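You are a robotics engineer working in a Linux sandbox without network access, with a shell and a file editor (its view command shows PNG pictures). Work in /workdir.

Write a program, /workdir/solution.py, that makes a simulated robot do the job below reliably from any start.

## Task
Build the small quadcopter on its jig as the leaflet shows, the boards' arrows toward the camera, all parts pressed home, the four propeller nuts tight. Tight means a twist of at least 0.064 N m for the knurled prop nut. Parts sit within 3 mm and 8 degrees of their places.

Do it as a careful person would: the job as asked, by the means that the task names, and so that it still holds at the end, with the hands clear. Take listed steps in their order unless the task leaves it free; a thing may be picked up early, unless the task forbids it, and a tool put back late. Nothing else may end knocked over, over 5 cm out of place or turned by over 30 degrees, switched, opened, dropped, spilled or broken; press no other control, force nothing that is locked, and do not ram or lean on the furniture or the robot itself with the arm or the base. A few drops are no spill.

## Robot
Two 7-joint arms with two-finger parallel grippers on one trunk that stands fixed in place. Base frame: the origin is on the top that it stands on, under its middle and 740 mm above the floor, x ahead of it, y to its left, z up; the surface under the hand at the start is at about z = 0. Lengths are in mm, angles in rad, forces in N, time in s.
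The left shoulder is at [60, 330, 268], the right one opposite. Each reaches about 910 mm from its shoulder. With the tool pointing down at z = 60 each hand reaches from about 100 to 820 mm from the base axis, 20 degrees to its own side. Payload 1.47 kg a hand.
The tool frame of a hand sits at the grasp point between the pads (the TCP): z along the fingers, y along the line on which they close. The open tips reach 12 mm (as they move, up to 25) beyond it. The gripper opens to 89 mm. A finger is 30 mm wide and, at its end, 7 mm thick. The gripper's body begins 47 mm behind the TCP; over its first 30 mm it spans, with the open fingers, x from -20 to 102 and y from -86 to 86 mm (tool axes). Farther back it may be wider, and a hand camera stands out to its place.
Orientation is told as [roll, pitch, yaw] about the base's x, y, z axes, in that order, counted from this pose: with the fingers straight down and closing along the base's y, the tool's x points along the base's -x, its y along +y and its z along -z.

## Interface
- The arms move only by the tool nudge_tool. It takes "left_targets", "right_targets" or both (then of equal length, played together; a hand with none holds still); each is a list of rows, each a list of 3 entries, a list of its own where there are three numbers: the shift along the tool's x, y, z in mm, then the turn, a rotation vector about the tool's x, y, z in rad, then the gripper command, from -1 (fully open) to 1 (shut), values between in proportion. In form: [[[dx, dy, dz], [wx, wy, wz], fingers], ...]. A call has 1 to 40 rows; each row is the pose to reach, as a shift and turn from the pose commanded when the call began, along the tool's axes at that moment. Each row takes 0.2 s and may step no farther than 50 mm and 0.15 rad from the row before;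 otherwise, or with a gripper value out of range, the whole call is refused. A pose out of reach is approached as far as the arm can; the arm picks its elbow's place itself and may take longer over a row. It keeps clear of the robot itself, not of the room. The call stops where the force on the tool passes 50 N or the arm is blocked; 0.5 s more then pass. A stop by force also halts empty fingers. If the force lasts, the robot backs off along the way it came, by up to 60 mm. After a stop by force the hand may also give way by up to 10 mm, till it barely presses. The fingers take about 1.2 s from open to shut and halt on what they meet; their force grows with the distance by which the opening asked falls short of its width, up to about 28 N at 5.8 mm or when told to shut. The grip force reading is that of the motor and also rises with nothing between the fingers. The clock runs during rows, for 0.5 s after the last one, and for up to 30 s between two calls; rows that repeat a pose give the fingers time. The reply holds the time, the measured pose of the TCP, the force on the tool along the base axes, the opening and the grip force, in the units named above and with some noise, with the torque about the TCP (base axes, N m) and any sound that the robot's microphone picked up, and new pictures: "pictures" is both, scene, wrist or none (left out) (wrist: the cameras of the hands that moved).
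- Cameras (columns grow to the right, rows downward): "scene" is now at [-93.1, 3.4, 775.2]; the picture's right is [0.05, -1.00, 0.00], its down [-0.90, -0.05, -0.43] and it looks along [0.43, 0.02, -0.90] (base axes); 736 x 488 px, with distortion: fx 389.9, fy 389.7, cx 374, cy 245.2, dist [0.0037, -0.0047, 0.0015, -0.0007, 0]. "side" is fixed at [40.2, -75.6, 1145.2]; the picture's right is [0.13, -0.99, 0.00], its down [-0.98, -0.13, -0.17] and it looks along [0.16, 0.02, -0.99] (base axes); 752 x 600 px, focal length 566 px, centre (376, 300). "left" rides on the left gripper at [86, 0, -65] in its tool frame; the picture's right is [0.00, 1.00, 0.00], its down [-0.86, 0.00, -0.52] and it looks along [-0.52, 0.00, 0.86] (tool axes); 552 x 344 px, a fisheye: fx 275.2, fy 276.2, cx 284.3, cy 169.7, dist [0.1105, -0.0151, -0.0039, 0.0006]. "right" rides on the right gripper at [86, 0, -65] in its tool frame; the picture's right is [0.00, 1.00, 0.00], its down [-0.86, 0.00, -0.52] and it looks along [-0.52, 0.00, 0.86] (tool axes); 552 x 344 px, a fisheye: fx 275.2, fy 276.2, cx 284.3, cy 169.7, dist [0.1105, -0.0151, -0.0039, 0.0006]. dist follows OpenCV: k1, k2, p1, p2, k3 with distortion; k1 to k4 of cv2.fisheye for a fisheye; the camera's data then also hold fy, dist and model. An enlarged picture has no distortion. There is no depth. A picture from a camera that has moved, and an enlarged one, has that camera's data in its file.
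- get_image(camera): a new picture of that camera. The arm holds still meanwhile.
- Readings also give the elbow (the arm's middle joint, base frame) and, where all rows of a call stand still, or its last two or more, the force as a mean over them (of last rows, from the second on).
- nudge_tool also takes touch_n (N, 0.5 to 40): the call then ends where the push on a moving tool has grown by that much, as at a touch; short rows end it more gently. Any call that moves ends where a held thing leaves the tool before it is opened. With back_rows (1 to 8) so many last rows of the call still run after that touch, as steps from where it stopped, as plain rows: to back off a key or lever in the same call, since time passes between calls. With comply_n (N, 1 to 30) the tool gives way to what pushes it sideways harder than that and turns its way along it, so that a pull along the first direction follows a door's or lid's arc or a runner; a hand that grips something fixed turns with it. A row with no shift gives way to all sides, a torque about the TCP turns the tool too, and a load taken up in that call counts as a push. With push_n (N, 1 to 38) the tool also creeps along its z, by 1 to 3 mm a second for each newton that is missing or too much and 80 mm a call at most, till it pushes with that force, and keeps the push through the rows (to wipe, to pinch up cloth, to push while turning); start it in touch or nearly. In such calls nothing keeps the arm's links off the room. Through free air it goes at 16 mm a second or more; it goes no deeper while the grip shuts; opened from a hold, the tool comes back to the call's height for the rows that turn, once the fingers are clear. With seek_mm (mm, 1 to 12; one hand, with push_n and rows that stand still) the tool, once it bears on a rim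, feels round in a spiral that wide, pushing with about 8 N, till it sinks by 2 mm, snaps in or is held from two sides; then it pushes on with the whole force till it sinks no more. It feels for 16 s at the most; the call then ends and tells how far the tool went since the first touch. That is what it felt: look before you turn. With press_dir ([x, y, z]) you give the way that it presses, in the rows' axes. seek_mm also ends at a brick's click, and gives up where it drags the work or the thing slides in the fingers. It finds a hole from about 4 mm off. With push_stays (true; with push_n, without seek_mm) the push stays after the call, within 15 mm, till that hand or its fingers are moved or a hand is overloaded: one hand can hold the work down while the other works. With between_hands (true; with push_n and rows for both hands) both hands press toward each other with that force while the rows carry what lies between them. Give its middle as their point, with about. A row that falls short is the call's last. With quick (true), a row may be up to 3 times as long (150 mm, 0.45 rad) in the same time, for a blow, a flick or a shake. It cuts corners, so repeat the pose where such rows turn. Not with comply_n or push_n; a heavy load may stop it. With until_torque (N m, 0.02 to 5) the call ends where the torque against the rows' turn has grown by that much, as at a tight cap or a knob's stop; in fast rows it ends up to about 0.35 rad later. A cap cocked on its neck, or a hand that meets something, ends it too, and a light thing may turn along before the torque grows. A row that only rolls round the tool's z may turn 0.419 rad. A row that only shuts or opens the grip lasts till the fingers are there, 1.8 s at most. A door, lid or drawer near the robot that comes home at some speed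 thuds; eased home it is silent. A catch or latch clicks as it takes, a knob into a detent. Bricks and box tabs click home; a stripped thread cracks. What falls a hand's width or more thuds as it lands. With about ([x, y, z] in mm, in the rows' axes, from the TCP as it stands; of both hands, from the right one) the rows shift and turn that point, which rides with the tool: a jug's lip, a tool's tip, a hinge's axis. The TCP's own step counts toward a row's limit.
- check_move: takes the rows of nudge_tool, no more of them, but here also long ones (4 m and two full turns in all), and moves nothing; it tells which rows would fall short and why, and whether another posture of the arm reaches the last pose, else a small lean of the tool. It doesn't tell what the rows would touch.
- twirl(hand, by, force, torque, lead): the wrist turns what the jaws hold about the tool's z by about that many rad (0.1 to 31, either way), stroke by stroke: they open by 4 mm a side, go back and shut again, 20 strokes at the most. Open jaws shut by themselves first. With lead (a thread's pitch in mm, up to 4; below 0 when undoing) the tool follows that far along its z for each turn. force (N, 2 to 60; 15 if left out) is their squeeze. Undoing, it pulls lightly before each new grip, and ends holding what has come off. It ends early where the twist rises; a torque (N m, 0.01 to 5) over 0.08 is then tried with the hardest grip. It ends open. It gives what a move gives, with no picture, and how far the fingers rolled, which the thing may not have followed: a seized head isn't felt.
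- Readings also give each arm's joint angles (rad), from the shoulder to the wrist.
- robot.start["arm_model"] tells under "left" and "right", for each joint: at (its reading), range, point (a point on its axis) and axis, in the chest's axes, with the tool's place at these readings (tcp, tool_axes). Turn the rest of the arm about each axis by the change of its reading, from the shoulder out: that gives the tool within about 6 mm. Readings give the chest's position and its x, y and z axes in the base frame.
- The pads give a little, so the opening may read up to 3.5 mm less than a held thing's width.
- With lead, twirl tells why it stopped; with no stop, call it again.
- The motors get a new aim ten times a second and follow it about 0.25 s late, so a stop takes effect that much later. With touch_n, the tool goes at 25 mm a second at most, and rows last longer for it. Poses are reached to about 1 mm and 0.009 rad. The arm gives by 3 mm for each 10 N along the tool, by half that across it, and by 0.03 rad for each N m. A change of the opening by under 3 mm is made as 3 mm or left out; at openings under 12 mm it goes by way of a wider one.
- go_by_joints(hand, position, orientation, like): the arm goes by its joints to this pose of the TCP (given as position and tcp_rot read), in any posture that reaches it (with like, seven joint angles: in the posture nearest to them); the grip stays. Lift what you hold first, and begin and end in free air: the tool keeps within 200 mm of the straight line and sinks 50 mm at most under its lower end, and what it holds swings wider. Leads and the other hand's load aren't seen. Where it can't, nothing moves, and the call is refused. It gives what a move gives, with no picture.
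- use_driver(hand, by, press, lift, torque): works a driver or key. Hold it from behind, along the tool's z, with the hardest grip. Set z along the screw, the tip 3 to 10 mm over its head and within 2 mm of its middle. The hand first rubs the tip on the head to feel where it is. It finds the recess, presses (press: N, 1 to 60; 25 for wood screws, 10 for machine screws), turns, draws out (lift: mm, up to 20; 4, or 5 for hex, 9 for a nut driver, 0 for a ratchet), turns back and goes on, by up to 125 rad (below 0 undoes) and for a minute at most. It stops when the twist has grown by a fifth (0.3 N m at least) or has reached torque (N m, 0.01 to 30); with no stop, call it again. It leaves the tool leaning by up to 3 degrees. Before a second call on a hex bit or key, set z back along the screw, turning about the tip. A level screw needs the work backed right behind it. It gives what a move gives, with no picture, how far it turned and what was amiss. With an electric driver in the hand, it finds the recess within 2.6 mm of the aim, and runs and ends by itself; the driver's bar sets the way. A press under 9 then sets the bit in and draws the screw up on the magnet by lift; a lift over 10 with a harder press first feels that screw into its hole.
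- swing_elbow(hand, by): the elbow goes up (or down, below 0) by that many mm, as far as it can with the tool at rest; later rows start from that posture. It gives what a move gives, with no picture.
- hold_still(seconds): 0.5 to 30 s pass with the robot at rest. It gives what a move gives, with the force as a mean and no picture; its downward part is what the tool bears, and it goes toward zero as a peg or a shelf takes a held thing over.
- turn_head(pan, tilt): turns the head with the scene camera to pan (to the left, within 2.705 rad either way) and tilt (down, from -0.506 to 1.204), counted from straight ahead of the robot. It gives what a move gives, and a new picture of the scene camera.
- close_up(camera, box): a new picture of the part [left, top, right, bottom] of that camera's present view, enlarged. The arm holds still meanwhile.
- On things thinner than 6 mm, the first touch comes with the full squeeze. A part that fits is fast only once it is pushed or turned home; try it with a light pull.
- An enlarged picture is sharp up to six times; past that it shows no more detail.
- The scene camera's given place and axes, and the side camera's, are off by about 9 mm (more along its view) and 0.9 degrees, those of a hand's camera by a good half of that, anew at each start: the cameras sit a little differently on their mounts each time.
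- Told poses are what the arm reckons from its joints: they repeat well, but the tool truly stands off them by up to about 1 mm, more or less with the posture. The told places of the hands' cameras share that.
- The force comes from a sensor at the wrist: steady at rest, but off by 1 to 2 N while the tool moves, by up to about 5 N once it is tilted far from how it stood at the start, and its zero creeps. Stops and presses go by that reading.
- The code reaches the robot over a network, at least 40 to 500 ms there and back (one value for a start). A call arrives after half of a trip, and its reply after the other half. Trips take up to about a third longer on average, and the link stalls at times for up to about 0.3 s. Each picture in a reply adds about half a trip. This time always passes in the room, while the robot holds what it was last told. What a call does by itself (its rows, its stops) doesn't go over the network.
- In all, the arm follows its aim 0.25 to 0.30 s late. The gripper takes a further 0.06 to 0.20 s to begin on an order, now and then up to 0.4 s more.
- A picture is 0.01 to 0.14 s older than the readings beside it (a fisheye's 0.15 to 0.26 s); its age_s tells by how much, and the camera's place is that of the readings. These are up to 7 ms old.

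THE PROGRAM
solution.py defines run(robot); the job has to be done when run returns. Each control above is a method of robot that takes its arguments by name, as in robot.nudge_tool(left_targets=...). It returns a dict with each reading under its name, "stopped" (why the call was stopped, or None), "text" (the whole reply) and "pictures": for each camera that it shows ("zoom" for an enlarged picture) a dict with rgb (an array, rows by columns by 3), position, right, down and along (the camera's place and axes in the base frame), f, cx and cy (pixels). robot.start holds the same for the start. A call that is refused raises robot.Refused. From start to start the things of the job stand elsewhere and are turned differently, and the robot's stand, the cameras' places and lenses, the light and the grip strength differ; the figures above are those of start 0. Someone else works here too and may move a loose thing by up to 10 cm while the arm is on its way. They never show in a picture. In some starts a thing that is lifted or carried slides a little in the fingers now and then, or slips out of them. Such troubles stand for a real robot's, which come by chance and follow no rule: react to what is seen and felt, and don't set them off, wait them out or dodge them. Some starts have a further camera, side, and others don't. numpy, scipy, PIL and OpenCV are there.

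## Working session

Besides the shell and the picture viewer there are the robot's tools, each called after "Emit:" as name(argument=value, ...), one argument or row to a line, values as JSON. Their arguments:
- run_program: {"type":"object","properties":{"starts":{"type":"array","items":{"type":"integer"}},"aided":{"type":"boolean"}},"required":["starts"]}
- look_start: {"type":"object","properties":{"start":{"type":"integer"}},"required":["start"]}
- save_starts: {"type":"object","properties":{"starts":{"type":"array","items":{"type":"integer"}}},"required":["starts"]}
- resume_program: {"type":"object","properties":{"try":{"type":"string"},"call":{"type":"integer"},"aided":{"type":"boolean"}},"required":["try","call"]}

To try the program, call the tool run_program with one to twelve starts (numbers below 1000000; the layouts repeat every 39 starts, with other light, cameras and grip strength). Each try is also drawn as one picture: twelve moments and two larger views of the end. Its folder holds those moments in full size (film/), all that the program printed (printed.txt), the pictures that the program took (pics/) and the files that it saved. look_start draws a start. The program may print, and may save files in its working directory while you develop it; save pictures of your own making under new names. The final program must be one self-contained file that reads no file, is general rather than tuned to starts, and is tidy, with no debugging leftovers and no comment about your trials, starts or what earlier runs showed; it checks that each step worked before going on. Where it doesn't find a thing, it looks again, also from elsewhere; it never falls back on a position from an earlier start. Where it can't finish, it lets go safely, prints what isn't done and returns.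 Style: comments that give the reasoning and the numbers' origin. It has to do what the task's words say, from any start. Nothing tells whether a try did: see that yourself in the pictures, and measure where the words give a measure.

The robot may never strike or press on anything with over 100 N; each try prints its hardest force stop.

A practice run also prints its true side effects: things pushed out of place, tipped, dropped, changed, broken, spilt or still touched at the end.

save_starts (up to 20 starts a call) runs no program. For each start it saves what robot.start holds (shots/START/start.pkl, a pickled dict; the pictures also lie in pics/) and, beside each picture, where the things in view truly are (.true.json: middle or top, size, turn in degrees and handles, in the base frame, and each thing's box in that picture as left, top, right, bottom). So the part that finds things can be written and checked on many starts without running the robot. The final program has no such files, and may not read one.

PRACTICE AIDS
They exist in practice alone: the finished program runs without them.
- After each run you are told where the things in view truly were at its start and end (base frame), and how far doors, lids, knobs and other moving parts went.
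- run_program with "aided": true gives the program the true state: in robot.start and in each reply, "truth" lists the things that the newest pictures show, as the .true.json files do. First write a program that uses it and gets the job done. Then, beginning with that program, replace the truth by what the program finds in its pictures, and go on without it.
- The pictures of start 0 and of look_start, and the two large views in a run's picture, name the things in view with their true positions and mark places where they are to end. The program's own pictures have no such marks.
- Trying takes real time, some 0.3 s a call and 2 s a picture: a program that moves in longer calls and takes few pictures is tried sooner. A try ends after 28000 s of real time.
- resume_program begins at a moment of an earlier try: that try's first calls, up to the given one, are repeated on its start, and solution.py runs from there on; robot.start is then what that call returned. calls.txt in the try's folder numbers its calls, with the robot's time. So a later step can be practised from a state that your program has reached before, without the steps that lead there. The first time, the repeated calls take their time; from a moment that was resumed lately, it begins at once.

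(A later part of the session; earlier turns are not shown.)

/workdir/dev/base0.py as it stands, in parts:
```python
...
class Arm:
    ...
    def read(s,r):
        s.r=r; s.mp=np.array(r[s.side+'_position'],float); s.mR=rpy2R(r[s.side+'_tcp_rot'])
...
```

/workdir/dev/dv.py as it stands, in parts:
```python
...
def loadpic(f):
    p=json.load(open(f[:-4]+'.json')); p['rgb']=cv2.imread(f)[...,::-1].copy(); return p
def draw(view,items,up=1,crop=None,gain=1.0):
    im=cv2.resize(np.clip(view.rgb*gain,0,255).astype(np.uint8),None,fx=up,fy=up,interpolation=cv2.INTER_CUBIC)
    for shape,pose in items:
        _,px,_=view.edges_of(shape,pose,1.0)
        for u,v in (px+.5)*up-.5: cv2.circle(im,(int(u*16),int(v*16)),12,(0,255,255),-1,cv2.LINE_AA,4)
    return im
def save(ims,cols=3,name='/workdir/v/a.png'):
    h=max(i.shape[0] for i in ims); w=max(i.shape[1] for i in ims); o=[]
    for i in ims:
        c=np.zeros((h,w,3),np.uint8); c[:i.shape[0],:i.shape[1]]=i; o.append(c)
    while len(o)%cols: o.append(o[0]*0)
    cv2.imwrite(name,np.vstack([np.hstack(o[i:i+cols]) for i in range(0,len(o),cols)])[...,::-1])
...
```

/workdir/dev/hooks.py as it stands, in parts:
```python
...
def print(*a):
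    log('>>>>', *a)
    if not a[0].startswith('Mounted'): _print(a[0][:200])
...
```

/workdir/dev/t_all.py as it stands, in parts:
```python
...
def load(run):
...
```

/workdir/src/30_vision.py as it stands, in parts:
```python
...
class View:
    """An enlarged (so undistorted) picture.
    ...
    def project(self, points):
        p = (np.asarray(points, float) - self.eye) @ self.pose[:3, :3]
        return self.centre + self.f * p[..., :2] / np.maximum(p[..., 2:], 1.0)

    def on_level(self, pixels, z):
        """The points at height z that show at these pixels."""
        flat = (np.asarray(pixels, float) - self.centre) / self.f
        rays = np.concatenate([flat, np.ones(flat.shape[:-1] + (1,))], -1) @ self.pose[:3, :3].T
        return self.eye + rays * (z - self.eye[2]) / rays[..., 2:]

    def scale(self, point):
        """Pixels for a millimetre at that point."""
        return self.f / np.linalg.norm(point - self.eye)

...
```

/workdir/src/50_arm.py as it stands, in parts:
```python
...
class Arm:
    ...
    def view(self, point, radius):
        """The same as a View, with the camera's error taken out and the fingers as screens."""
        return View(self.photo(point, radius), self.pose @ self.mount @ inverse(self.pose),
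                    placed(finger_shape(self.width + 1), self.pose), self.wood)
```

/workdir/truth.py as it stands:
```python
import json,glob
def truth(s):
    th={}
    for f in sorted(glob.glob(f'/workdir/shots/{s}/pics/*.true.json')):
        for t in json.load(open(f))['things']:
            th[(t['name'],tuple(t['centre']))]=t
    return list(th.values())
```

```bash
cd /workdir; cat dev/t_plan.py; cat dev/t_all.py; cat dev/exp8.py; cat lg.sh; ls runs/016_start53/dbg | grep state; ls runs/016_start51/dbg | grep state
```

```text
import sys, os, glob, time
os.chdir('/tmp'); os.makedirs('/tmp/off', exist_ok=True); os.chdir('/tmp/off')
for f in sorted(glob.glob('/workdir/src/*.py')) + ['/workdir/dev/hooks.py']: exec(compile(open(f).read(), f, 'exec'))
sys.path.insert(0, '/workdir'); from truth import truth
NAME = {'camera': 'camera', 'receiver': 'receiver', 'antenna': 'antenna', 'guard': 'propeller guard', 'nut': 'knurled prop nut', 'deck': 'battery deck', 'battery': 'small battery'}
Arm.is_allowed = lambda s, p: True
def load(run):
    global R
    f = sorted(glob.glob(f'/workdir/runs/{run}/dbg/state_*.pkl'), key=lambda f: int(f.split('_')[-1][:-4]))[0]
    job, i = U(open(f, 'rb')).load(); R = job.lookout.robot; R.t, R.t0 = 0, time.time()
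    for a in job.mover.arms: a.allowed = {}
    room = job.mover.room; fresh = Room(room.table @ shift(z=FRAME_HEIGHT), np.eye(4), [a.kin.base for a in job.mover.arms])
    room.robot, room.plinths = fresh.robot, fresh.plinths; room.tall = room.leaflet + room.robot + placed(BOUNDS, room.table)
    def seen_free(points):
        free = Room.seen_free(room, points)
        if sys._getframe(1).f_code.co_name == 'risk':
            loc = carry(inverse(room.table), points); free |= (loc[:, 0] > -215) & (loc[:, 1] < 440)
        return free
    room.seen_free = seen_free
    return job
def simulate(run, verbose=False):
    job = load(run); room, mover, look = job.mover.room, job.mover, job.lookout; s = int(run.split('start')[1]) % 39; T = truth(s); out = []; t0 = time.time()
    # keep what is true, and the sure guards and nuts
    def true(p): return any(t['name'] == NAME.get(p.kind.name, p.kind.name) and np.linalg.norm((p.centre() - t['centre'])[:2]) < 25 for t in T)
    missed = [(t['name'], t['centre']) for t in T if not any(t['name'] == NAME.get(p.kind.name, p.kind.name) and np.linalg.norm((p.centre() - t['centre'])[:2]) < 25 for p in room.loose)]
    ghosts = [brief(p) for p in room.loose if not true(p) and p.merit > 0.5 and p.kind not in (GUARD, NUT)]
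    print_ = _print
    print_(run, 'MISSED', missed, 'ghosts', ghosts, 'guards', sum(p.kind is GUARD and p.merit > .55 for p in room.loose), 'nuts', sum(p.kind is NUT and p.merit > .55 for p in room.loose))
    room.loose = [p for p in room.loose if true(p) or (p.kind in (GUARD, NUT) and p.merit > .55)]
    for p in room.loose: p.merit = max(p.merit, .6)
    look.examine = lambda p: p
    def find(kind):
        k = [p for p in room.loose if p.kind is kind]
        if not k: raise Hopeless('none')
        return min(k, key=lambda part: mover.arm_cost(mover.active or mover.arms[0], part.pose))
    look.find = find
    for seat in SEATS:
        txt = ''
        for _ in range(5):
            t = time.time()
            try: m = job.next_move(seat)
            except Trouble: txt += 'NOPLAN' + brief(find(seat.kind)); room.loose.remove(find(seat.kind)); break
            except Hopeless: txt += '-'; break
            if verbose: print_(movetext(m), round(time.time() - t))
            mover.active = m.arm; m.arm.aim = m.goal @ m.grip
            txt += f"{m.kind.name[:4]}:{m.arm.side[0]}{m.cost:.0f}" + (f"({time.time()-t:.0f}s)" if time.time() - t > 15 else '')
            if m.seat: room.loose.remove(m.part); break
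            txt += f"{np.rint(m.part.centre()[:2]).astype(int).tolist()}t{np.pi-lean(m.part.pose@m.grip):.1f}>".replace(' ', '') if m.kind is not RECEIVER or m.cost > 25 else '>'
            m.part.pose = m.after
        room.mounted.append(Part(seat.kind, seat.poses[0])); out.append(txt)
    print_('   ', ' '.join(out), f'{time.time()-t0:.0f}s', flush=True)
if __name__ == '__main__':
    for run in sys.argv[1:]:
        if run != '-v': simulate(run, '-v' in sys.argv)
__name__='x'; exec(open('/workdir/dev/t_plan.py').read())
F=pickle.load(open('/workdir/dev/frames.pkl','rb'))
class Stub:
    Refused=Exception
def load(run):
    global R
    s=int(run.split('start')[1]); st=Stub(); st.start=pickle.load(open(f'/workdir/shots/{s}/start.pkl','rb')); R=Logged(st); job=Job(R); f=F[s].copy()
    for c in ((344.5,13.2),(393.7,263.5)):
        if np.linalg.norm(f[:2,3]-c)<35: f=shift(*c,21.4)@turn(z=np.radians(167.3))
    room=job.mover.room=job.lookout.room=Room(f,f@shift(-200,0,-21.4),[a.kin.base for a in job.mover.arms])
    room.seen_free=lambda p: np.ones(len(p),bool)
    rng=np.random.default_rng(s)
    for t in truth(s):
        k=next(k for k in KINDS if NAME.get(k.name,k.name)==t['name']); yaw=np.radians(t['yaw'])-np.pi/2*(k in (CAMERA,DECK,BATTERY))
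        if k is ANTENNA:
            for _ in range(40):
                p=turn(z=rng.uniform(0,6.3))@k.rests[0]; p=Part(k,shift(*(np.array(t['centre'])-carry(p,k.middle))[:2])@p)
                if all(np.linalg.norm(carry(p.pose,[[0,0,0],[0,0,20],[0,0,45],[0,0,66]])[:,:2]-o['centre'][:2],axis=1).min()>max(o['size'][:2])*.5+6 for o in truth(s) if o is not t and o['name']!='antenna'): break
            room.add(p); continue
        p=turn(z=yaw)@k.rests[0]; room.add(Part(k,shift(*(np.array(t['centre'])-carry(p,k.middle))[:2])@p))
    job.planner=Planner(job.mover); return job
_p=_print
def _print(*a,**k):
    if a[0].startswith('x_'): _p(a[0][7:],end=' ')
    else: _p(' '.join(w for w in a[1].split() if 'NOPLAN' in w or '[' in w or w.count('>')>1 or max(map(int,__import__('re').findall(r':[lr](\d+)',w)),default=0)>16),flush=True)
for s in sys.argv[1:]: simulate('x_start'+s)

RESUME = ('014_start39', 23)
def run(robot):
    job, _ = begin(robot, RESUME); mover = job.mover
    goals = [shift(x, y, 26) @ turn(z=a) @ FINGERS_DOWN for x, y in ((58, -86), (90, -109), (87, 59), (130, 0), (300, 0), (23, -415), (-5, -225)) for a in (0, 1.57, 3.14, -1.57)]
    def probe(arm):
        out = []
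        for g in goals:
            if arm.kin.posture(g) is None: out.append('-'); continue
            t = R._r.check_move(**arm._rows([g], 1000))['text']
            out.append('ok' if 'fall short' not in t else 'NO' if 'no clear posture' in t else 'alt' if 'another' in t else '?')
            if out[-1] not in seen: seen.add(out[-1]); log(t)
        log(arm.side, arm.pose[:3, 3], ' | '.join(' '.join(f'{o:3}' for o in out[i:i + 4]) for i in range(0, len(out), 4)))
    seen = set()
    mover.use(None)
    for arm in mover.arms: probe(arm)
    for arm in mover.arms:
        mover.use(arm)
        for a in (0, 2.0):
            mover.travel(arm, shift(260, 0, 160) @ turn(z=np.pi + a * np.sign(arm.kin.base[1])) @ FINGERS_DOWN); probe(arm)
    arm.set_opening(40); probe(arm)
    arm.glide(shift(-100, 0, 0) @ arm.aim)
    for a in (-2.75, 2.75, -2.75, 0):
        q = arm.q; angle = a - q[6]; n = int(np.ceil(abs(angle) / 0.41))
        rows = [[[0, 0, 0], [0, 0, float(wrap(angle * i / n))], 0.3 if angle > 0 else 0.0] for i in range(n + 1)]
        arm.note(R.nudge_tool(**{arm.side + '_targets': rows}, **({'until_torque': 0.04} if angle > 0 else {}))); log(q, arm.q, arm.pose[:3, 3], arm.reply['stopped'])
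#!/bin/bash
# lg.sh run [from call] [to call] [extra exclude regex]
grep -v "stopped in row\|the force on\|fit measure \|arrow_turn\|touch 8 .*ok\|ok .*touch 8 \|ok .*touch 4 \|${4:-ZZZ}" /workdir/runs/$1/log.txt | sed 's/^\[\([0-9]*\) [0-9]*s \([0-9]*\)r\]/\1 \2r/; s/glide  *//; s/ ([0-9]*r)//; s/  */ /g' | awk -v a=${2:-0} -v b=${3:-99999} '$1>=a && $1<=b' | cut -c1-${W:-150}
state_21.pkl
state_41.pkl
state_130.pkl
state_22.pkl
```

View /workdir/start0/pics/000_side.png

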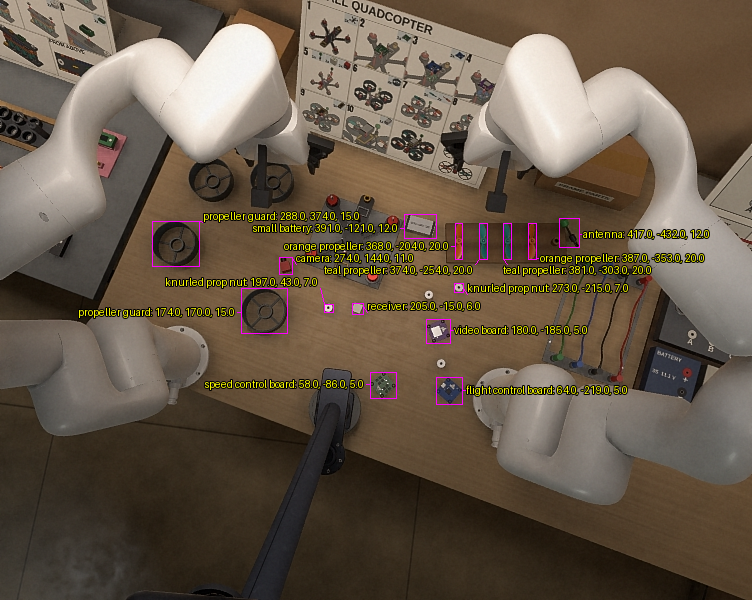

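```bash
cd /workdir; cat dev/dv.py; ls runs/016_start53/pics | head -120 | tr '\n' ' '; cat runs/016_start53/pics/100_zoom.json
```

```text
import sys,glob,json,pickle,os
for f in sorted(glob.glob('/workdir/src/*.py')): exec(compile(open(f).read(),f,'exec'))
np.set_printoptions(precision=2,suppress=True,linewidth=160)
def loadpic(f):
    p=json.load(open(f[:-4]+'.json')); p['rgb']=cv2.imread(f)[...,::-1].copy(); return p
def draw(view,items,up=1,crop=None,gain=1.0):
    im=cv2.resize(np.clip(view.rgb*gain,0,255).astype(np.uint8),None,fx=up,fy=up,interpolation=cv2.INTER_CUBIC)
    for shape,pose in items:
        _,px,_=view.edges_of(shape,pose,1.0)
        for u,v in (px+.5)*up-.5: cv2.circle(im,(int(u*16),int(v*16)),12,(0,255,255),-1,cv2.LINE_AA,4)
    return im
def save(ims,cols=3,name='/workdir/v/a.png'):
    h=max(i.shape[0] for i in ims); w=max(i.shape[1] for i in ims); o=[]
    for i in ims:
        c=np.zeros((h,w,3),np.uint8); c[:i.shape[0],:i.shape[1]]=i; o.append(c)
    while len(o)%cols: o.append(o[0]*0)
    cv2.imwrite(name,np.vstack([np.hstack(o[i:i+cols]) for i in range(0,len(o),cols)])[...,::-1])
def fitdims(build,dims,obs,free=None,rounds=(1.2,.8,.6,.4,.3,.3),slack=(5,5,5,.05,.05,.05),prior=1.0,verbose=True):
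    """obs: list of [views, pose, (slack)]; joint fit of the dims and the poses."""
    dims=dict(dims); free=list(free or dims); d0=np.array([dims[k] for k in free]); n=len(free)
    steps=[np.zeros(6) for o in obs]; base=[o[1].copy() for o in obs]
    def P(i,s): return shift(*base[i][:3,3])@as_pose(s)@shift(*-base[i][:3,3])@base[i]
    def pts(sh,eye): 
        c=[c for s in sh for c in s.outline(eye,.7)]; return np.vstack([a for a,b in c])
    for reach in rounds:
        H=np.zeros((n+6*len(obs),)*2); g=np.zeros(len(H)); sh=build(dims); errs=[]
        shs=[build({**dims,k:dims[k]+1e-4}) for k in free]
        for i,o in enumerate(obs):
            pose=P(i,steps[i])
            for v in o[0]:
                eye=carry(inverse(pose),v.eye); p,t,seen=visible_edges(sh,eye,.7,placed(v.screens,inverse(pose)))
                px=v.project(carry(pose,p)); run=v.project(carry(pose,p+.05*t))-px; sc=v.scale(pose[:3,3])
                seen&=v.shows(px,4)&(np.linalg.norm(run,axis=1)>.015*sc); nr=unit(run)[:,::-1]*[1,-1]
                span=max(2,reach*sc); e=v.nearest_edges(px[seen],nr[seen],span); w=np.nan_to_num(np.clip(1-(e/span)**2,0,1)**2); errs.append(e/sc)
                J=np.zeros((seen.sum(),len(H)))
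                for k,s2 in enumerate(shs):
                    p2=pts(s2,eye)
                    if len(p2)==len(p): J[:,k]=(((v.project(carry(pose,p2))-px)*nr).sum(1)/1e-4)[seen]
                for k in range(6):
                    d=np.zeros(6); d[k]=1e-4; J[:,n+6*i+k]=(((v.project(carry(P(i,steps[i]+d),p))-px)*nr).sum(1)/1e-4)[seen]
                H+=J.T@(J*w[:,None]); g+=J.T@(np.nan_to_num(e)*w)
            sl=np.array(o[2] if len(o)>2 else slack,float); idx=n+6*i+np.arange(6); H[idx,idx]+=sl**-2; g[idx]-=steps[i]/sl**2
        cur=np.array([dims[k] for k in free]); H[np.arange(n),np.arange(n)]+=prior**-2; g[:n]-=(cur-d0)/prior**2
        x=np.linalg.solve(H,g)
        for k,dx in zip(free,x): dims[k]+=dx
        for i in range(len(obs)): steps[i]+=x[n+6*i:n+6*i+6]
    sd=np.sqrt(np.diag(np.linalg.inv(H)))
    if verbose: print(' '.join(f'{k}={dims[k]:.2f}({s:.2f})' for k,s in zip(free,sd))); print('inl',[round(float(np.mean(np.abs(e)<.15)),2) for e in errs])
    return dims,[P(i,s) for i,s in enumerate(steps)]
000_left.json 000_left.png 000_right.json 000_right.png 000_scene.json 000_scene.png 000_side.json 000_side.png 004_scene.json 004_scene.png 005_zoom.json 005_zoom.png 006_zoom.json 006_zoom.png 007_zoom.json 007_zoom.png 008_zoom.json 008_zoom.png 009_zoom.json 009_zoom.png 010_zoom.json 010_zoom.png 011_zoom.json 011_zoom.png 012_zoom.json 012_zoom.png 013_zoom.json 013_zoom.png 014_zoom.json 014_zoom.png 017_zoom.json 017_zoom.png 019_zoom.json 019_zoom.png 022_zoom.json 022_zoom.png 024_zoom.json 024_zoom.png 027_zoom.json 027_zoom.png 028_zoom.json 028_zoom.png 033_zoom.json 033_zoom.png 043_zoom.json 043_zoom.png 049_zoom.json 049_zoom.png 053_zoom.json 053_zoom.png 054_zoom.json 054_zoom.png 055_zoom.json 055_zoom.png 056_zoom.json 056_zoom.png 057_zoom.json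 057_zoom.png 058_zoom.json 058_zoom.png 059_zoom.json 059_zoom.png 060_zoom.json 060_zoom.png 061_zoom.json 061_zoom.png 064_zoom.json 064_zoom.png 067_zoom.json 067_zoom.png 069_zoom.json 069_zoom.png 072_zoom.json 072_zoom.png 074_zoom.json 074_zoom.png 076_zoom.json 076_zoom.png 079_zoom.json 079_zoom.png 081_zoom.json 081_zoom.png 083_zoom.json 083_zoom.png 086_zoom.json 086_zoom.png 089_zoom.json 089_zoom.png 092_zoom.json 092_zoom.png 094_zoom.json 094_zoom.png 096_zoom.json 096_zoom.png 100_zoom.json 100_zoom.png 103_zoom.json 103_zoom.png 105_zoom.json 105_zoom.png 108_zoom.json 108_zoom.png 110_zoom.json 110_zoom.png 114_zoom.json 114_zoom.png 116_zoom.json 116_zoom.png 138_zoom.json 138_zoom.png 141_zoom.json 141_zoom.png 144_zoom.json 144_zoom.png 146_zoom.json 146_zoom.png 148_zoom.json 148_zoom.png 151_zoom.json 151_zoom.png {"position": [73.5, 38.9, 284.6], "right": [0.706, 0.7082, -0.0004], "down": [0.6058, -0.6036, 0.5184], "along": [0.367, -0.3662, -0.8551], "f": 513.7, "cx": 269.0, "cy": 374.9, "age_s": 0.172}
```

```bash
cd /workdir; export OMP_NUM_THREADS=1 OPENBLAS_NUM_THREADS=1; cat > dev/t_post.py <<'E'
exec(open('/workdir/dev/dv.py').read())
import sys
B=eval(sys.argv[1])
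ims=[]
def crop(view,pt,h,up):
    im=draw(view,[(B,np.eye(4))],up,gain=1.8); u,v=(view.project(np.array(pt))*up).astype(int); h*=up
    im=cv2.copyMakeBorder(im,h,h,h,h,cv2.BORDER_CONSTANT); return im[v:v+2*h,u:u+2*h]
n=0
for s in range(39):
    f=f'/workdir/shots/{s}/pics/000_side.png'
    if os.path.exists(f) and n<3: ims.append(crop(View(loadpic(f)),(0,0,270),70,3)); n+=1
for s in (0,1): ims.append(crop(View(loadpic(f'/workdir/shots/{s}/pics/000_scene.png')),(20,0,270),70,3))
ims.append(cv2.resize(draw(View(loadpic('/workdir/runs/016_start53/pics/100_zoom.png')),[(B,np.eye(4))],1,gain=1.8),(420,420)))
save(ims,3)
E
python dev/t_post.py "[box(110,44,268,290,(0,0)),cylinder(106,0,10),cylinder(66,0,268)]"
```

```text
(no output)
```

View /workdir/v/a.png

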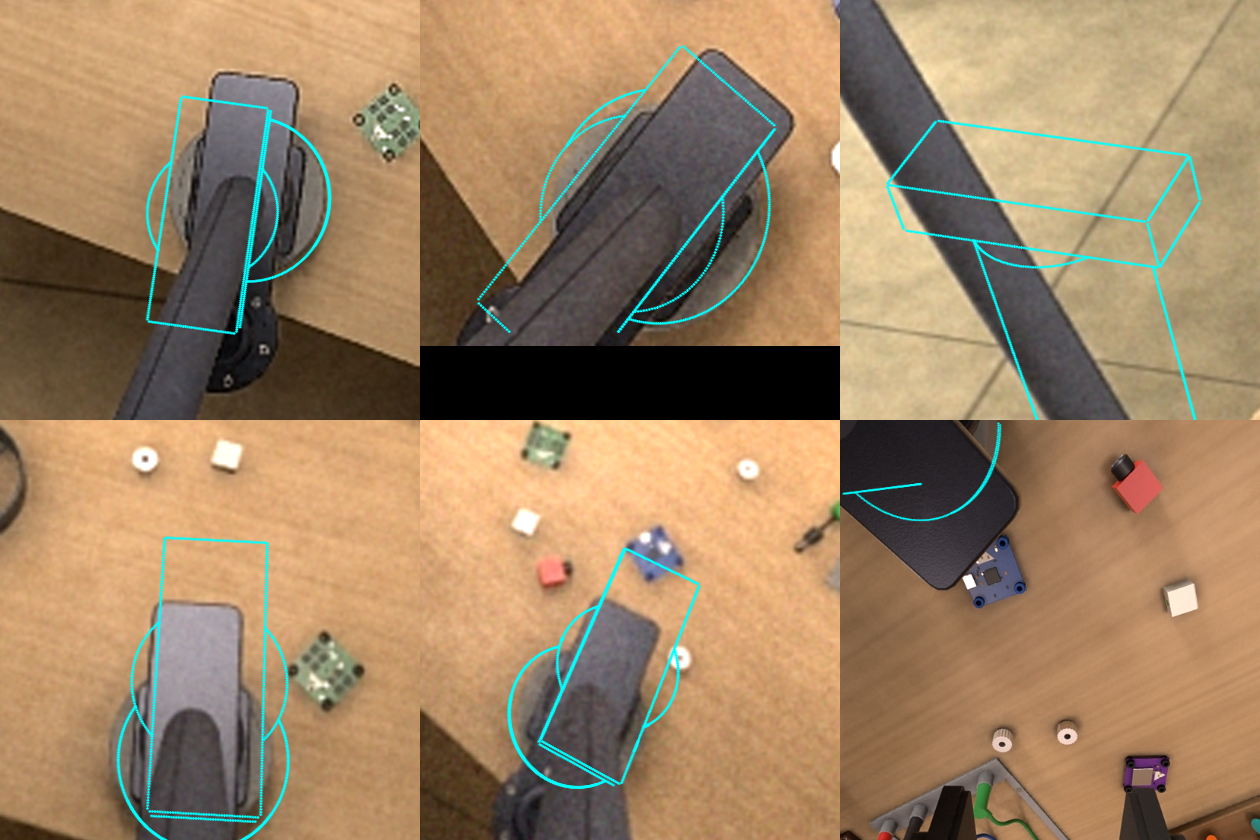

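```bash
cd /workdir; export OMP_NUM_THREADS=1 OPENBLAS_NUM_THREADS=1; cat > /tmp/t.py <<'E'
exec(open('/workdir/dev/dv.py').read())
def px(view,pt,uv): 
    c=(view.project(np.array(pt))*3).astype(int); return (c-210+np.array(uv)+.5)/3-.5
S=[s for s in range(39) if os.path.exists(f'/workdir/shots/{s}/pics/000_side.png')]
V=lambda f: View(loadpic(f))
obs=[]
v=V(f'/workdir/shots/{S[0]}/pics/000_side.png'); obs.append((v,px(v,(0,0,270),(213,71)),px(v,(0,0,270),(299,76))))
v=V(f'/workdir/shots/{S[1]}/pics/000_side.png'); obs.append((v,px(v,(0,0,270),(290,46)),px(v,(0,0,270),(377,120))))
v=V('/workdir/shots/0/pics/000_scene.png'); obs.append((v,px(v,(20,0,270),(157,181)),px(v,(20,0,270),(242,184))))
v=V('/workdir/shots/1/pics/000_scene.png'); obs.append((v,px(v,(20,0,270),(185,178)),px(v,(20,0,270),(242,202))))
v=V('/workdir/runs/016_start53/pics/100_zoom.png'); obs.append((v,np.array([240.5,105]),np.array([136.7,228.7])))
for v,a,b in obs:
    print(v.eye, [(z, v.on_level(a,z)[:2].round(),v.on_level(b,z)[:2].round()) for z in (120,160,200)])
E
python /tmp/t.py
```

```text
[  40.2  -75.6 1145.2] [(120, array([75., 25.]), array([ 79., -27.])), (160, array([74., 21.]), array([ 78., -29.])), (200, array([72., 17.]), array([ 76., -31.]))]
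[  33.7  -23.7 1027.4] [(120, array([68., 22.]), array([ 68., -27.])), (160, array([66., 20.]), array([ 66., -27.])), (200, array([65., 18.]), array([ 65., -27.]))]
[-93.1   3.4 775.2] [(120, array([69., 30.]), array([ 70., -18.])), (160, array([59., 29.]), array([ 60., -16.])), (200, array([50., 27.]), array([ 50., -15.]))]
[-97.5  31.8 777.8] [(120, array([67., 17.]), array([ 70., -26.])), (160, array([57., 18.]), array([ 60., -23.])), (200, array([47., 19.]), array([ 50., -19.]))]
[ 73.5  38.9 284.6] [(120, array([75., 26.]), array([ 76., -23.])), (160, array([75., 29.]), array([75., -8.])), (200, array([74., 32.]), array([75.,  7.]))]
```

```bash
cd /workdir; export OMP_NUM_THREADS=1 OPENBLAS_NUM_THREADS=1; cat > dev/t_post.py <<'E'
exec(open('/workdir/dev/dv.py').read())
import sys
B=eval(sys.argv[1])
ims=[]
def crop(view,pt,mm):
    h=int(mm*view.scale(np.array(pt,float))); up=max(1,int(np.ceil(210/h)))
    im=draw(view,[(B,np.eye(4))],up,gain=1.8); u,v=(view.project(np.array(pt))*up).astype(int); h*=up
    im=cv2.copyMakeBorder(im,h,h,h,h,cv2.BORDER_CONSTANT); return cv2.resize(im[v:v+2*h,u:u+2*h],(420,420),interpolation=cv2.INTER_AREA)
C=[]
for f in glob.glob('/workdir/shots/*/pics/000_side.json')+glob.glob('/workdir/runs/*/pics/*_zoom.json'):
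    j=json.load(open(f)); e=np.array(j['position']); d=np.array([10,0,100])-e
    z=d@j['along']; 
    if z<50: continue
    u=j['cx']+j['f']*(d@j['right'])/z; v=j['cy']+j['f']*(d@j['down'])/z
    if 40<u<510 and 40<v<510: C.append((abs(d[2])/np.linalg.norm(d),f,e))
C.sort(key=lambda c:c[0]); last=[]
for c in C:
    if len(ims)<9 and all(np.linalg.norm(c[2]-e)>100 for e in last):
        last.append(c[2]); print(c); ims.append(crop(View(loadpic(c[1][:-5]+'.png')),(10,0,110),140))
save(ims,3)
E
python dev/t_post.py "[box(110,48,100,120,(17,0)),cylinder(106,0,10)]"
```

```text
(np.float64(0.49413119777785763), '/workdir/shots/32/pics/000_side.json', array([-328.3, -335. ,  370.6]))
(np.float64(0.5525998263489262), '/workdir/runs/016_start53/pics/138_zoom.json', array([-176.5, -205.3,  283.9]))
(np.float64(0.650808335232002), '/workdir/shots/13/pics/000_side.json', array([-399.7, -327.5,  549.6]))
(np.float64(0.6597254973131776), '/workdir/runs/013_start12/pics/206_zoom.json', array([218.5,  31.4, 285.1]))
(np.float64(0.6799129479610654), '/workdir/shots/2/pics/000_side.json', array([ 419. , -616.4,  785.9]))
(np.float64(0.7041826000820272), '/workdir/runs/010_start4/pics/123_zoom.json', array([114.7, 151.2, 282.4]))
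(np.float64(0.760371598195398), '/workdir/shots/6/pics/000_side.json', array([-650.1, -305. ,  951.3]))
(np.float64(0.9602857543889283), '/workdir/runs/010_start4/pics/187_zoom.json', array([ 59.8, -20. , 284.7]))
(np.float64(0.9850261712879754), '/workdir/runs/014_start46/pics/011_zoom.json', array([-102.5,   36.7,  776.1]))
```

View /workdir/v/a.png

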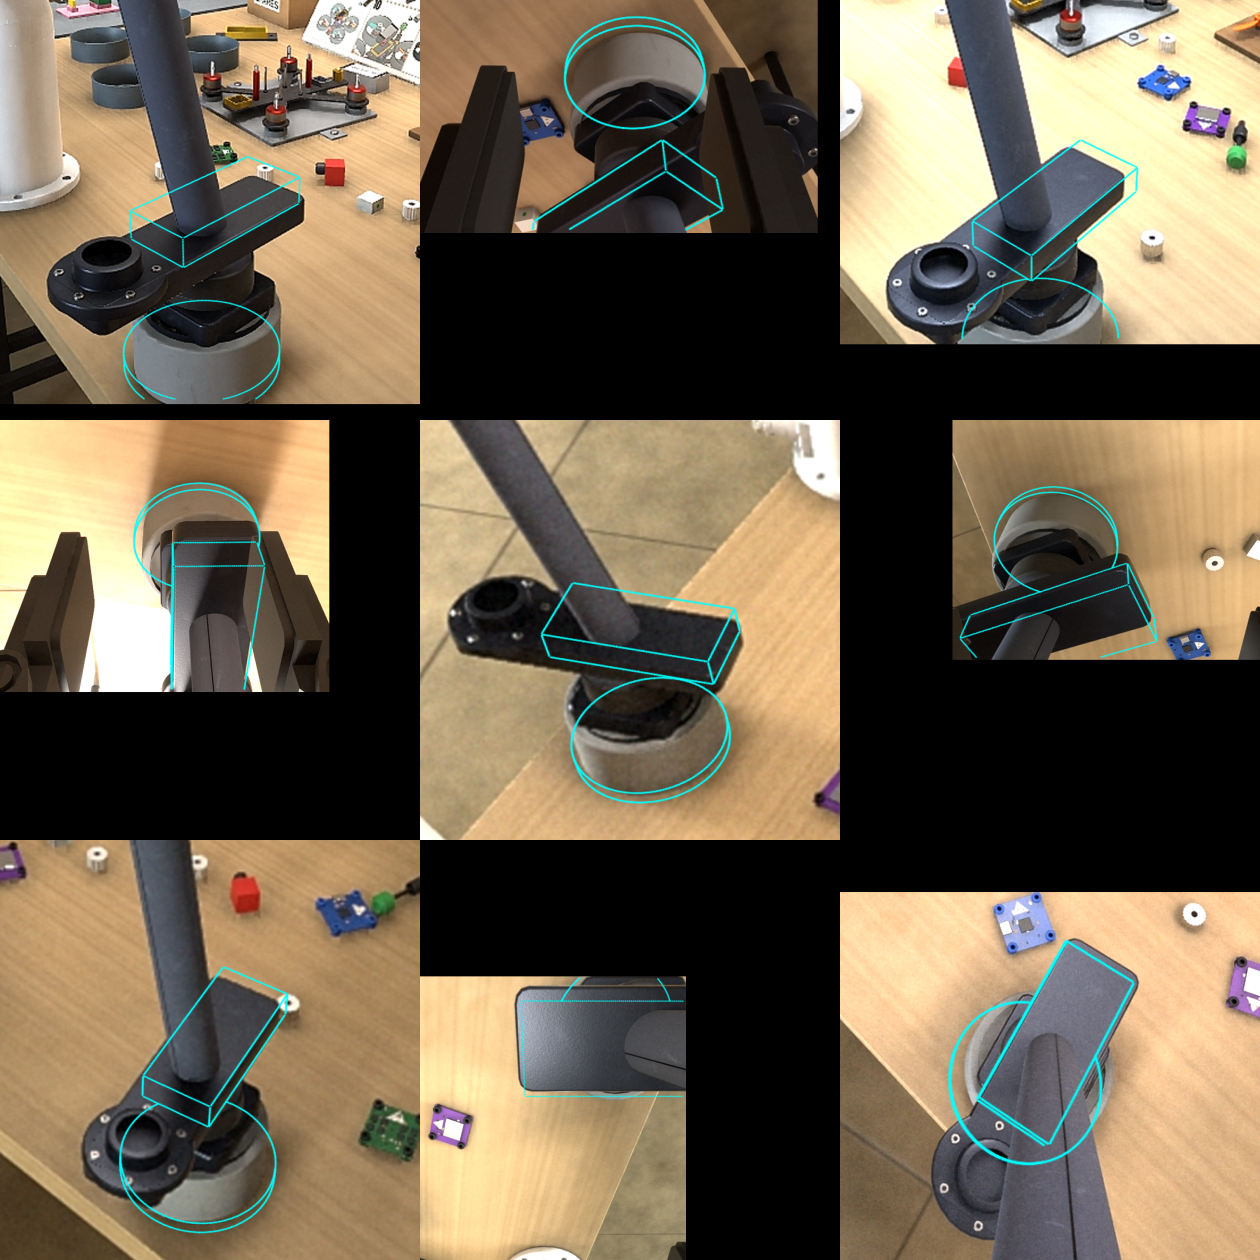

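```bash
cd /workdir; export OMP_NUM_THREADS=1 OPENBLAS_NUM_THREADS=1; python dev/t_post.py "[cylinder(106,0,45),box(78,78,45,62),cylinder(66,62,94),box(200,50,93,120,(-24,0)),cylinder(76,90,135,(-88,0)),rod((0,0,120),(-150,0,720),36)]" >/dev/null
```

```text
(no output)
```

View /workdir/v/a.png

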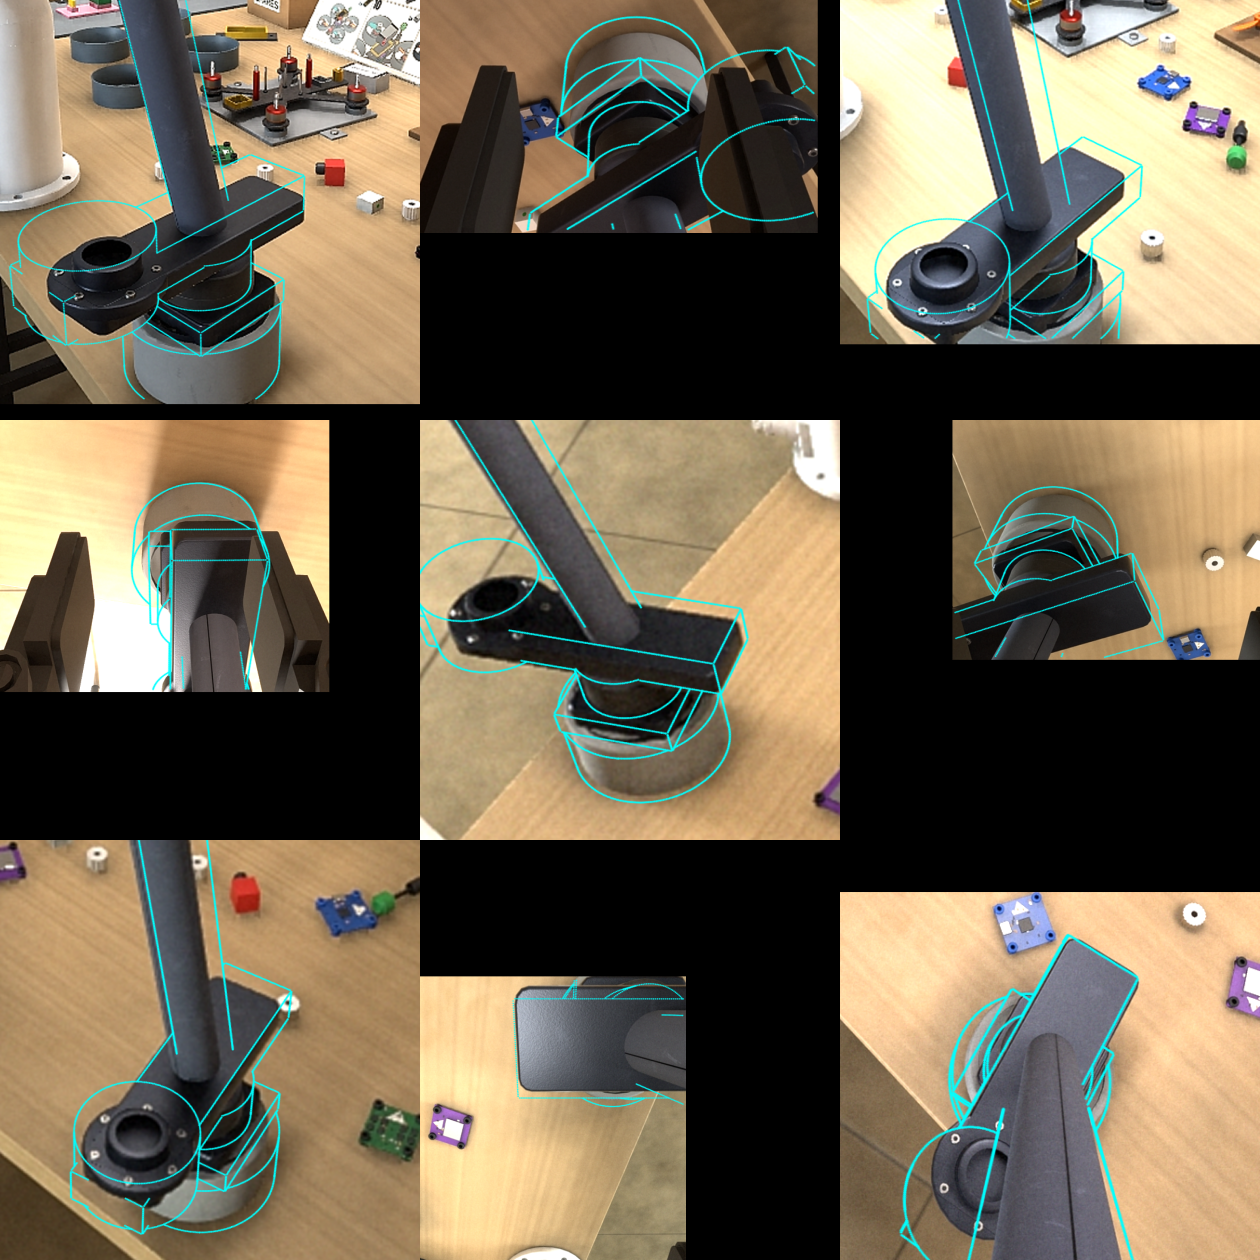

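```bash
cd /workdir; W=200 ./lg.sh 016_start51 128 175 | head -40; python - <<'E'
import numpy as np
from truth import truth
for s in range(39):
    o=[]
    for t in truth(s):
        c=np.array(t['centre'][:2]); d=[np.linalg.norm(c-[60,330]),np.linalg.norm(c-[60,-330]),np.linalg.norm(c)]
        if min(d[:2])<175 or d[2]<135 or c[0]<40: o.append(f"{t['name'][:6]}{np.rint(c).astype(int).tolist()} {'LRP'[int(np.argmin(d))]}{min(d):.0f}".replace(', ',','))
    if o: print(s,' | '.join(o))
E
```

```text
130 331r fit height_on_seat 0.93 [ 0.27 -0.41 -0.17 0.11 0.24 0.12] colour 0.89
130 331r ==== step 1 flight control board at x 0, y 0 of the frame
143 364r hand_eye (array([-0.88, 0.65, -6.81, 0.08, 0.11, -0.56]), array([295. , -36.9, 21.4]), np.float64(167.2))
147 377r look_round right [ 21. -415. 4.] flig[25,-415,4]68 nut[147,-398,7]77
149 381r is_allowed NO right [ 25.32 -418.81 30.8 ] z [-0.12 0.6 -0.8 ] x [ 0.16 -0.78 -0.61]
149 381r is_allowed NO right [ 25.32 -418.81 30.8 ] z [-0.12 0.6 -0.8 ] x [ 0.16 -0.78 -0.61]
150 382r is_allowed NO right [ 24.82 -416.31 30.78] z [-0.09 0.47 -0.88] x [ 0.17 -0.86 -0.48]
150 382r is_allowed NO right [ 24.82 -416.31 30.78] z [-0.09 0.47 -0.88] x [ 0.17 -0.86 -0.48]
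150 382r is_allowed NO right [ 25.32 -418.81 30.8 ] z [-0.12 0.6 -0.8 ] x [ 0.16 -0.78 -0.61]
150 382r is_allowed NO right [ 25.32 -418.81 30.8 ] z [-0.12 0.6 -0.8 ] x [ 0.16 -0.78 -0.61]
150 382r is_allowed NO right [ 24.82 -416.31 30.78] z [-0.09 0.47 -0.88] x [ 0.17 -0.86 -0.48]
150 382r is_allowed NO right [ 24.82 -416.31 30.78] z [-0.09 0.47 -0.88] x [ 0.17 -0.86 -0.48]
150 382r is_allowed NO right [ 25.32 -418.81 30.8 ] z [-0.12 0.6 -0.8 ] x [ 0.16 -0.78 -0.61]
150 382r is_allowed NO right [ 25.32 -418.81 30.8 ] z [-0.12 0.6 -0.8 ] x [ 0.16 -0.78 -0.61]
150 382r is_allowed NO right [ 24.82 -416.31 30.78] z [-0.09 0.47 -0.88] x [ 0.17 -0.86 -0.48]
150 382r is_allowed NO right [ 24.82 -416.31 30.78] z [-0.09 0.47 -0.88] x [ 0.17 -0.86 -0.48]
150 383r is_allowed NO right [ 25.32 -418.81 30.8 ] z [-0.12 0.6 -0.8 ] x [ 0.16 -0.78 -0.61]
150 383r is_allowed NO right [ 25.32 -418.81 30.8 ] z [-0.12 0.6 -0.8 ] x [ 0.16 -0.78 -0.61]
150 383r is_allowed NO right [ 24.82 -416.31 30.78] z [-0.09 0.47 -0.88] x [ 0.17 -0.86 -0.48]
150 383r is_allowed NO right [ 24.82 -416.31 30.78] z [-0.09 0.47 -0.88] x [ 0.17 -0.86 -0.48]
150 383r is_allowed NO right [ 25.32 -418.81 30.8 ] z [-0.12 0.6 -0.8 ] x [ 0.16 -0.78 -0.61]
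150 383r is_allowed NO right [ 25.32 -418.81 30.8 ] z [-0.12 0.6 -0.8 ] x [ 0.16 -0.78 -0.61]
150 383r is_allowed NO right [ 24.82 -416.31 30.78] z [-0.09 0.47 -0.88] x [ 0.17 -0.86 -0.48]
150 383r is_allowed NO right [ 24.82 -416.31 30.78] z [-0.09 0.47 -0.88] x [ 0.17 -0.86 -0.48]
150 383r >>>> Trying anew: the flight control board cannot be gripped.
153 387r look_round right [ 25. -415. 5.] flig[25,-415,5]71 nut[148,-398,7]78
154 390r is_allowed NO right [ 25.52 -419.14 31.04] z [-0.11 0.6 -0.8 ] x [ 0.16 -0.78 -0.61]
154 390r is_allowed NO right [ 25.52 -419.14 31.04] z [-0.11 0.6 -0.8 ] x [ 0.16 -0.78 -0.61]
155 391r is_allowed NO right [ 25.03 -416.64 31.01] z [-0.09 0.47 -0.88] x [ 0.17 -0.86 -0.48]
155 391r is_allowed NO right [ 25.03 -416.64 31.01] z [-0.09 0.47 -0.88] x [ 0.17 -0.86 -0.48]
155 391r is_allowed NO right [ 25.52 -419.14 31.04] z [-0.11 0.6 -0.8 ] x [ 0.16 -0.78 -0.61]
155 391r is_allowed NO right [ 25.52 -419.14 31.04] z [-0.11 0.6 -0.8 ] x [ 0.16 -0.78 -0.61]
155 391r is_allowed NO right [ 25.03 -416.64 31.01] z [-0.09 0.47 -0.88] x [ 0.17 -0.86 -0.48]
155 391r is_allowed NO right [ 25.03 -416.64 31.01] z [-0.09 0.47 -0.88] x [ 0.17 -0.86 -0.48]
155 391r is_allowed NO right [ 25.52 -419.14 31.04] z [-0.11 0.6 -0.8 ] x [ 0.16 -0.78 -0.61]
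155 391r is_allowed NO right [ 25.52 -419.14 31.04] z [-0.11 0.6 -0.8 ] x [ 0.16 -0.78 -0.61]
155 391r is_allowed NO right [ 25.03 -416.64 31.01] z [-0.09 0.47 -0.88] x [ 0.17 -0.86 -0.48]
155 391r is_allowed NO right [ 25.03 -416.64 31.01] z [-0.09 0.47 -0.88] x [ 0.17 -0.86 -0.48]
155 392r is_allowed NO right [ 25.52 -419.14 31.04] z [-0.11 0.6 -0.8 ] x [ 0.16 -0.78 -0.61]
155 392r is_allowed NO right [ 25.52 -419.14 31.04] z [-0.11 0.6 -0.8 ] x [ 0.16 -0.78 -0.61]
0 speed [58,-86] P104 | flight[64,-219] R111
1 video [205,338] L145 | camera[100,65] P119
2 antenn[151,-259] R115 | knurle[168,-222] R153 | propel[206,401] L162
3 camera[156,-196] R165 | knurle[93,-50] P106 | knurle[-4,-224] R124
4 flight[74,-173] R158
6 video [180,274] L132
7 flight[89,58] P106
8 receiv[81,-107] P134
9 camera[59,116] P130
10 knurle[71,98] P121
12 speed [-6,-211] R136 | flight[23,-415] R93 | receiv[121,-188] R155 | knurle[144,-399] R109 | knurle[156,-348] R98
13 camera[204,253] L163
14 flight[87,-30] P92 | camera[111,71] P132 | knurle[203,255] L161
15 video [195,237] L164 | propel[201,372] L147
16 receiv[180,253] L143
17 video [145,263] L108 | receiv[201,234] L171
18 camera[215,-367] R159 | propel[214,361] L157
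19 camera[146,-250] R117 | knurle[15,-207] R131
20 knurle[119,176] L165
21 knurle[144,-198] R156
22 speed [214,-258] R170 | video [137,-179] R169 | knurle[102,-245] R95
23 flight[23,-90] P93 | knurle[207,-247] R169
24 video [127,227] L123
25 propel[212,249] L172
26 speed [131,198] L150 | small [172,-222] R156
27 propel[219,378] L166
28 flight[119,-244] R104 | camera[211,-336] R151 | antenn[158,-240] R133 | propel[216,361] L159
29 speed [-2,-217] R129 | flight[191,-251] R153 | video [104,31] P109 | propel[227,321] L167
30 flight[204,-277] R153 | video [75,-197] R134 | camera[156,-219] R147 | antenn[193,-334] R133 | propel[221,361] L164
32 knurle[169,232] L147
33 flight[146,-215] R144 | video [94,-38] P101 | camera[188,222] L167
34 flight[45,92] P102 | video [99,-27] P103 | camera[227,330] L167
35 video [90,51] P103 | antenn[117,24] P119
36 speed [185,306] L127 | video [154,199] L161 | receiv[70,9] P71
37 speed [204,268] L157 | video [79,179] L152 | propel[167,467] L174
38 video [63,157] P169 | propel[223,302] L165
```

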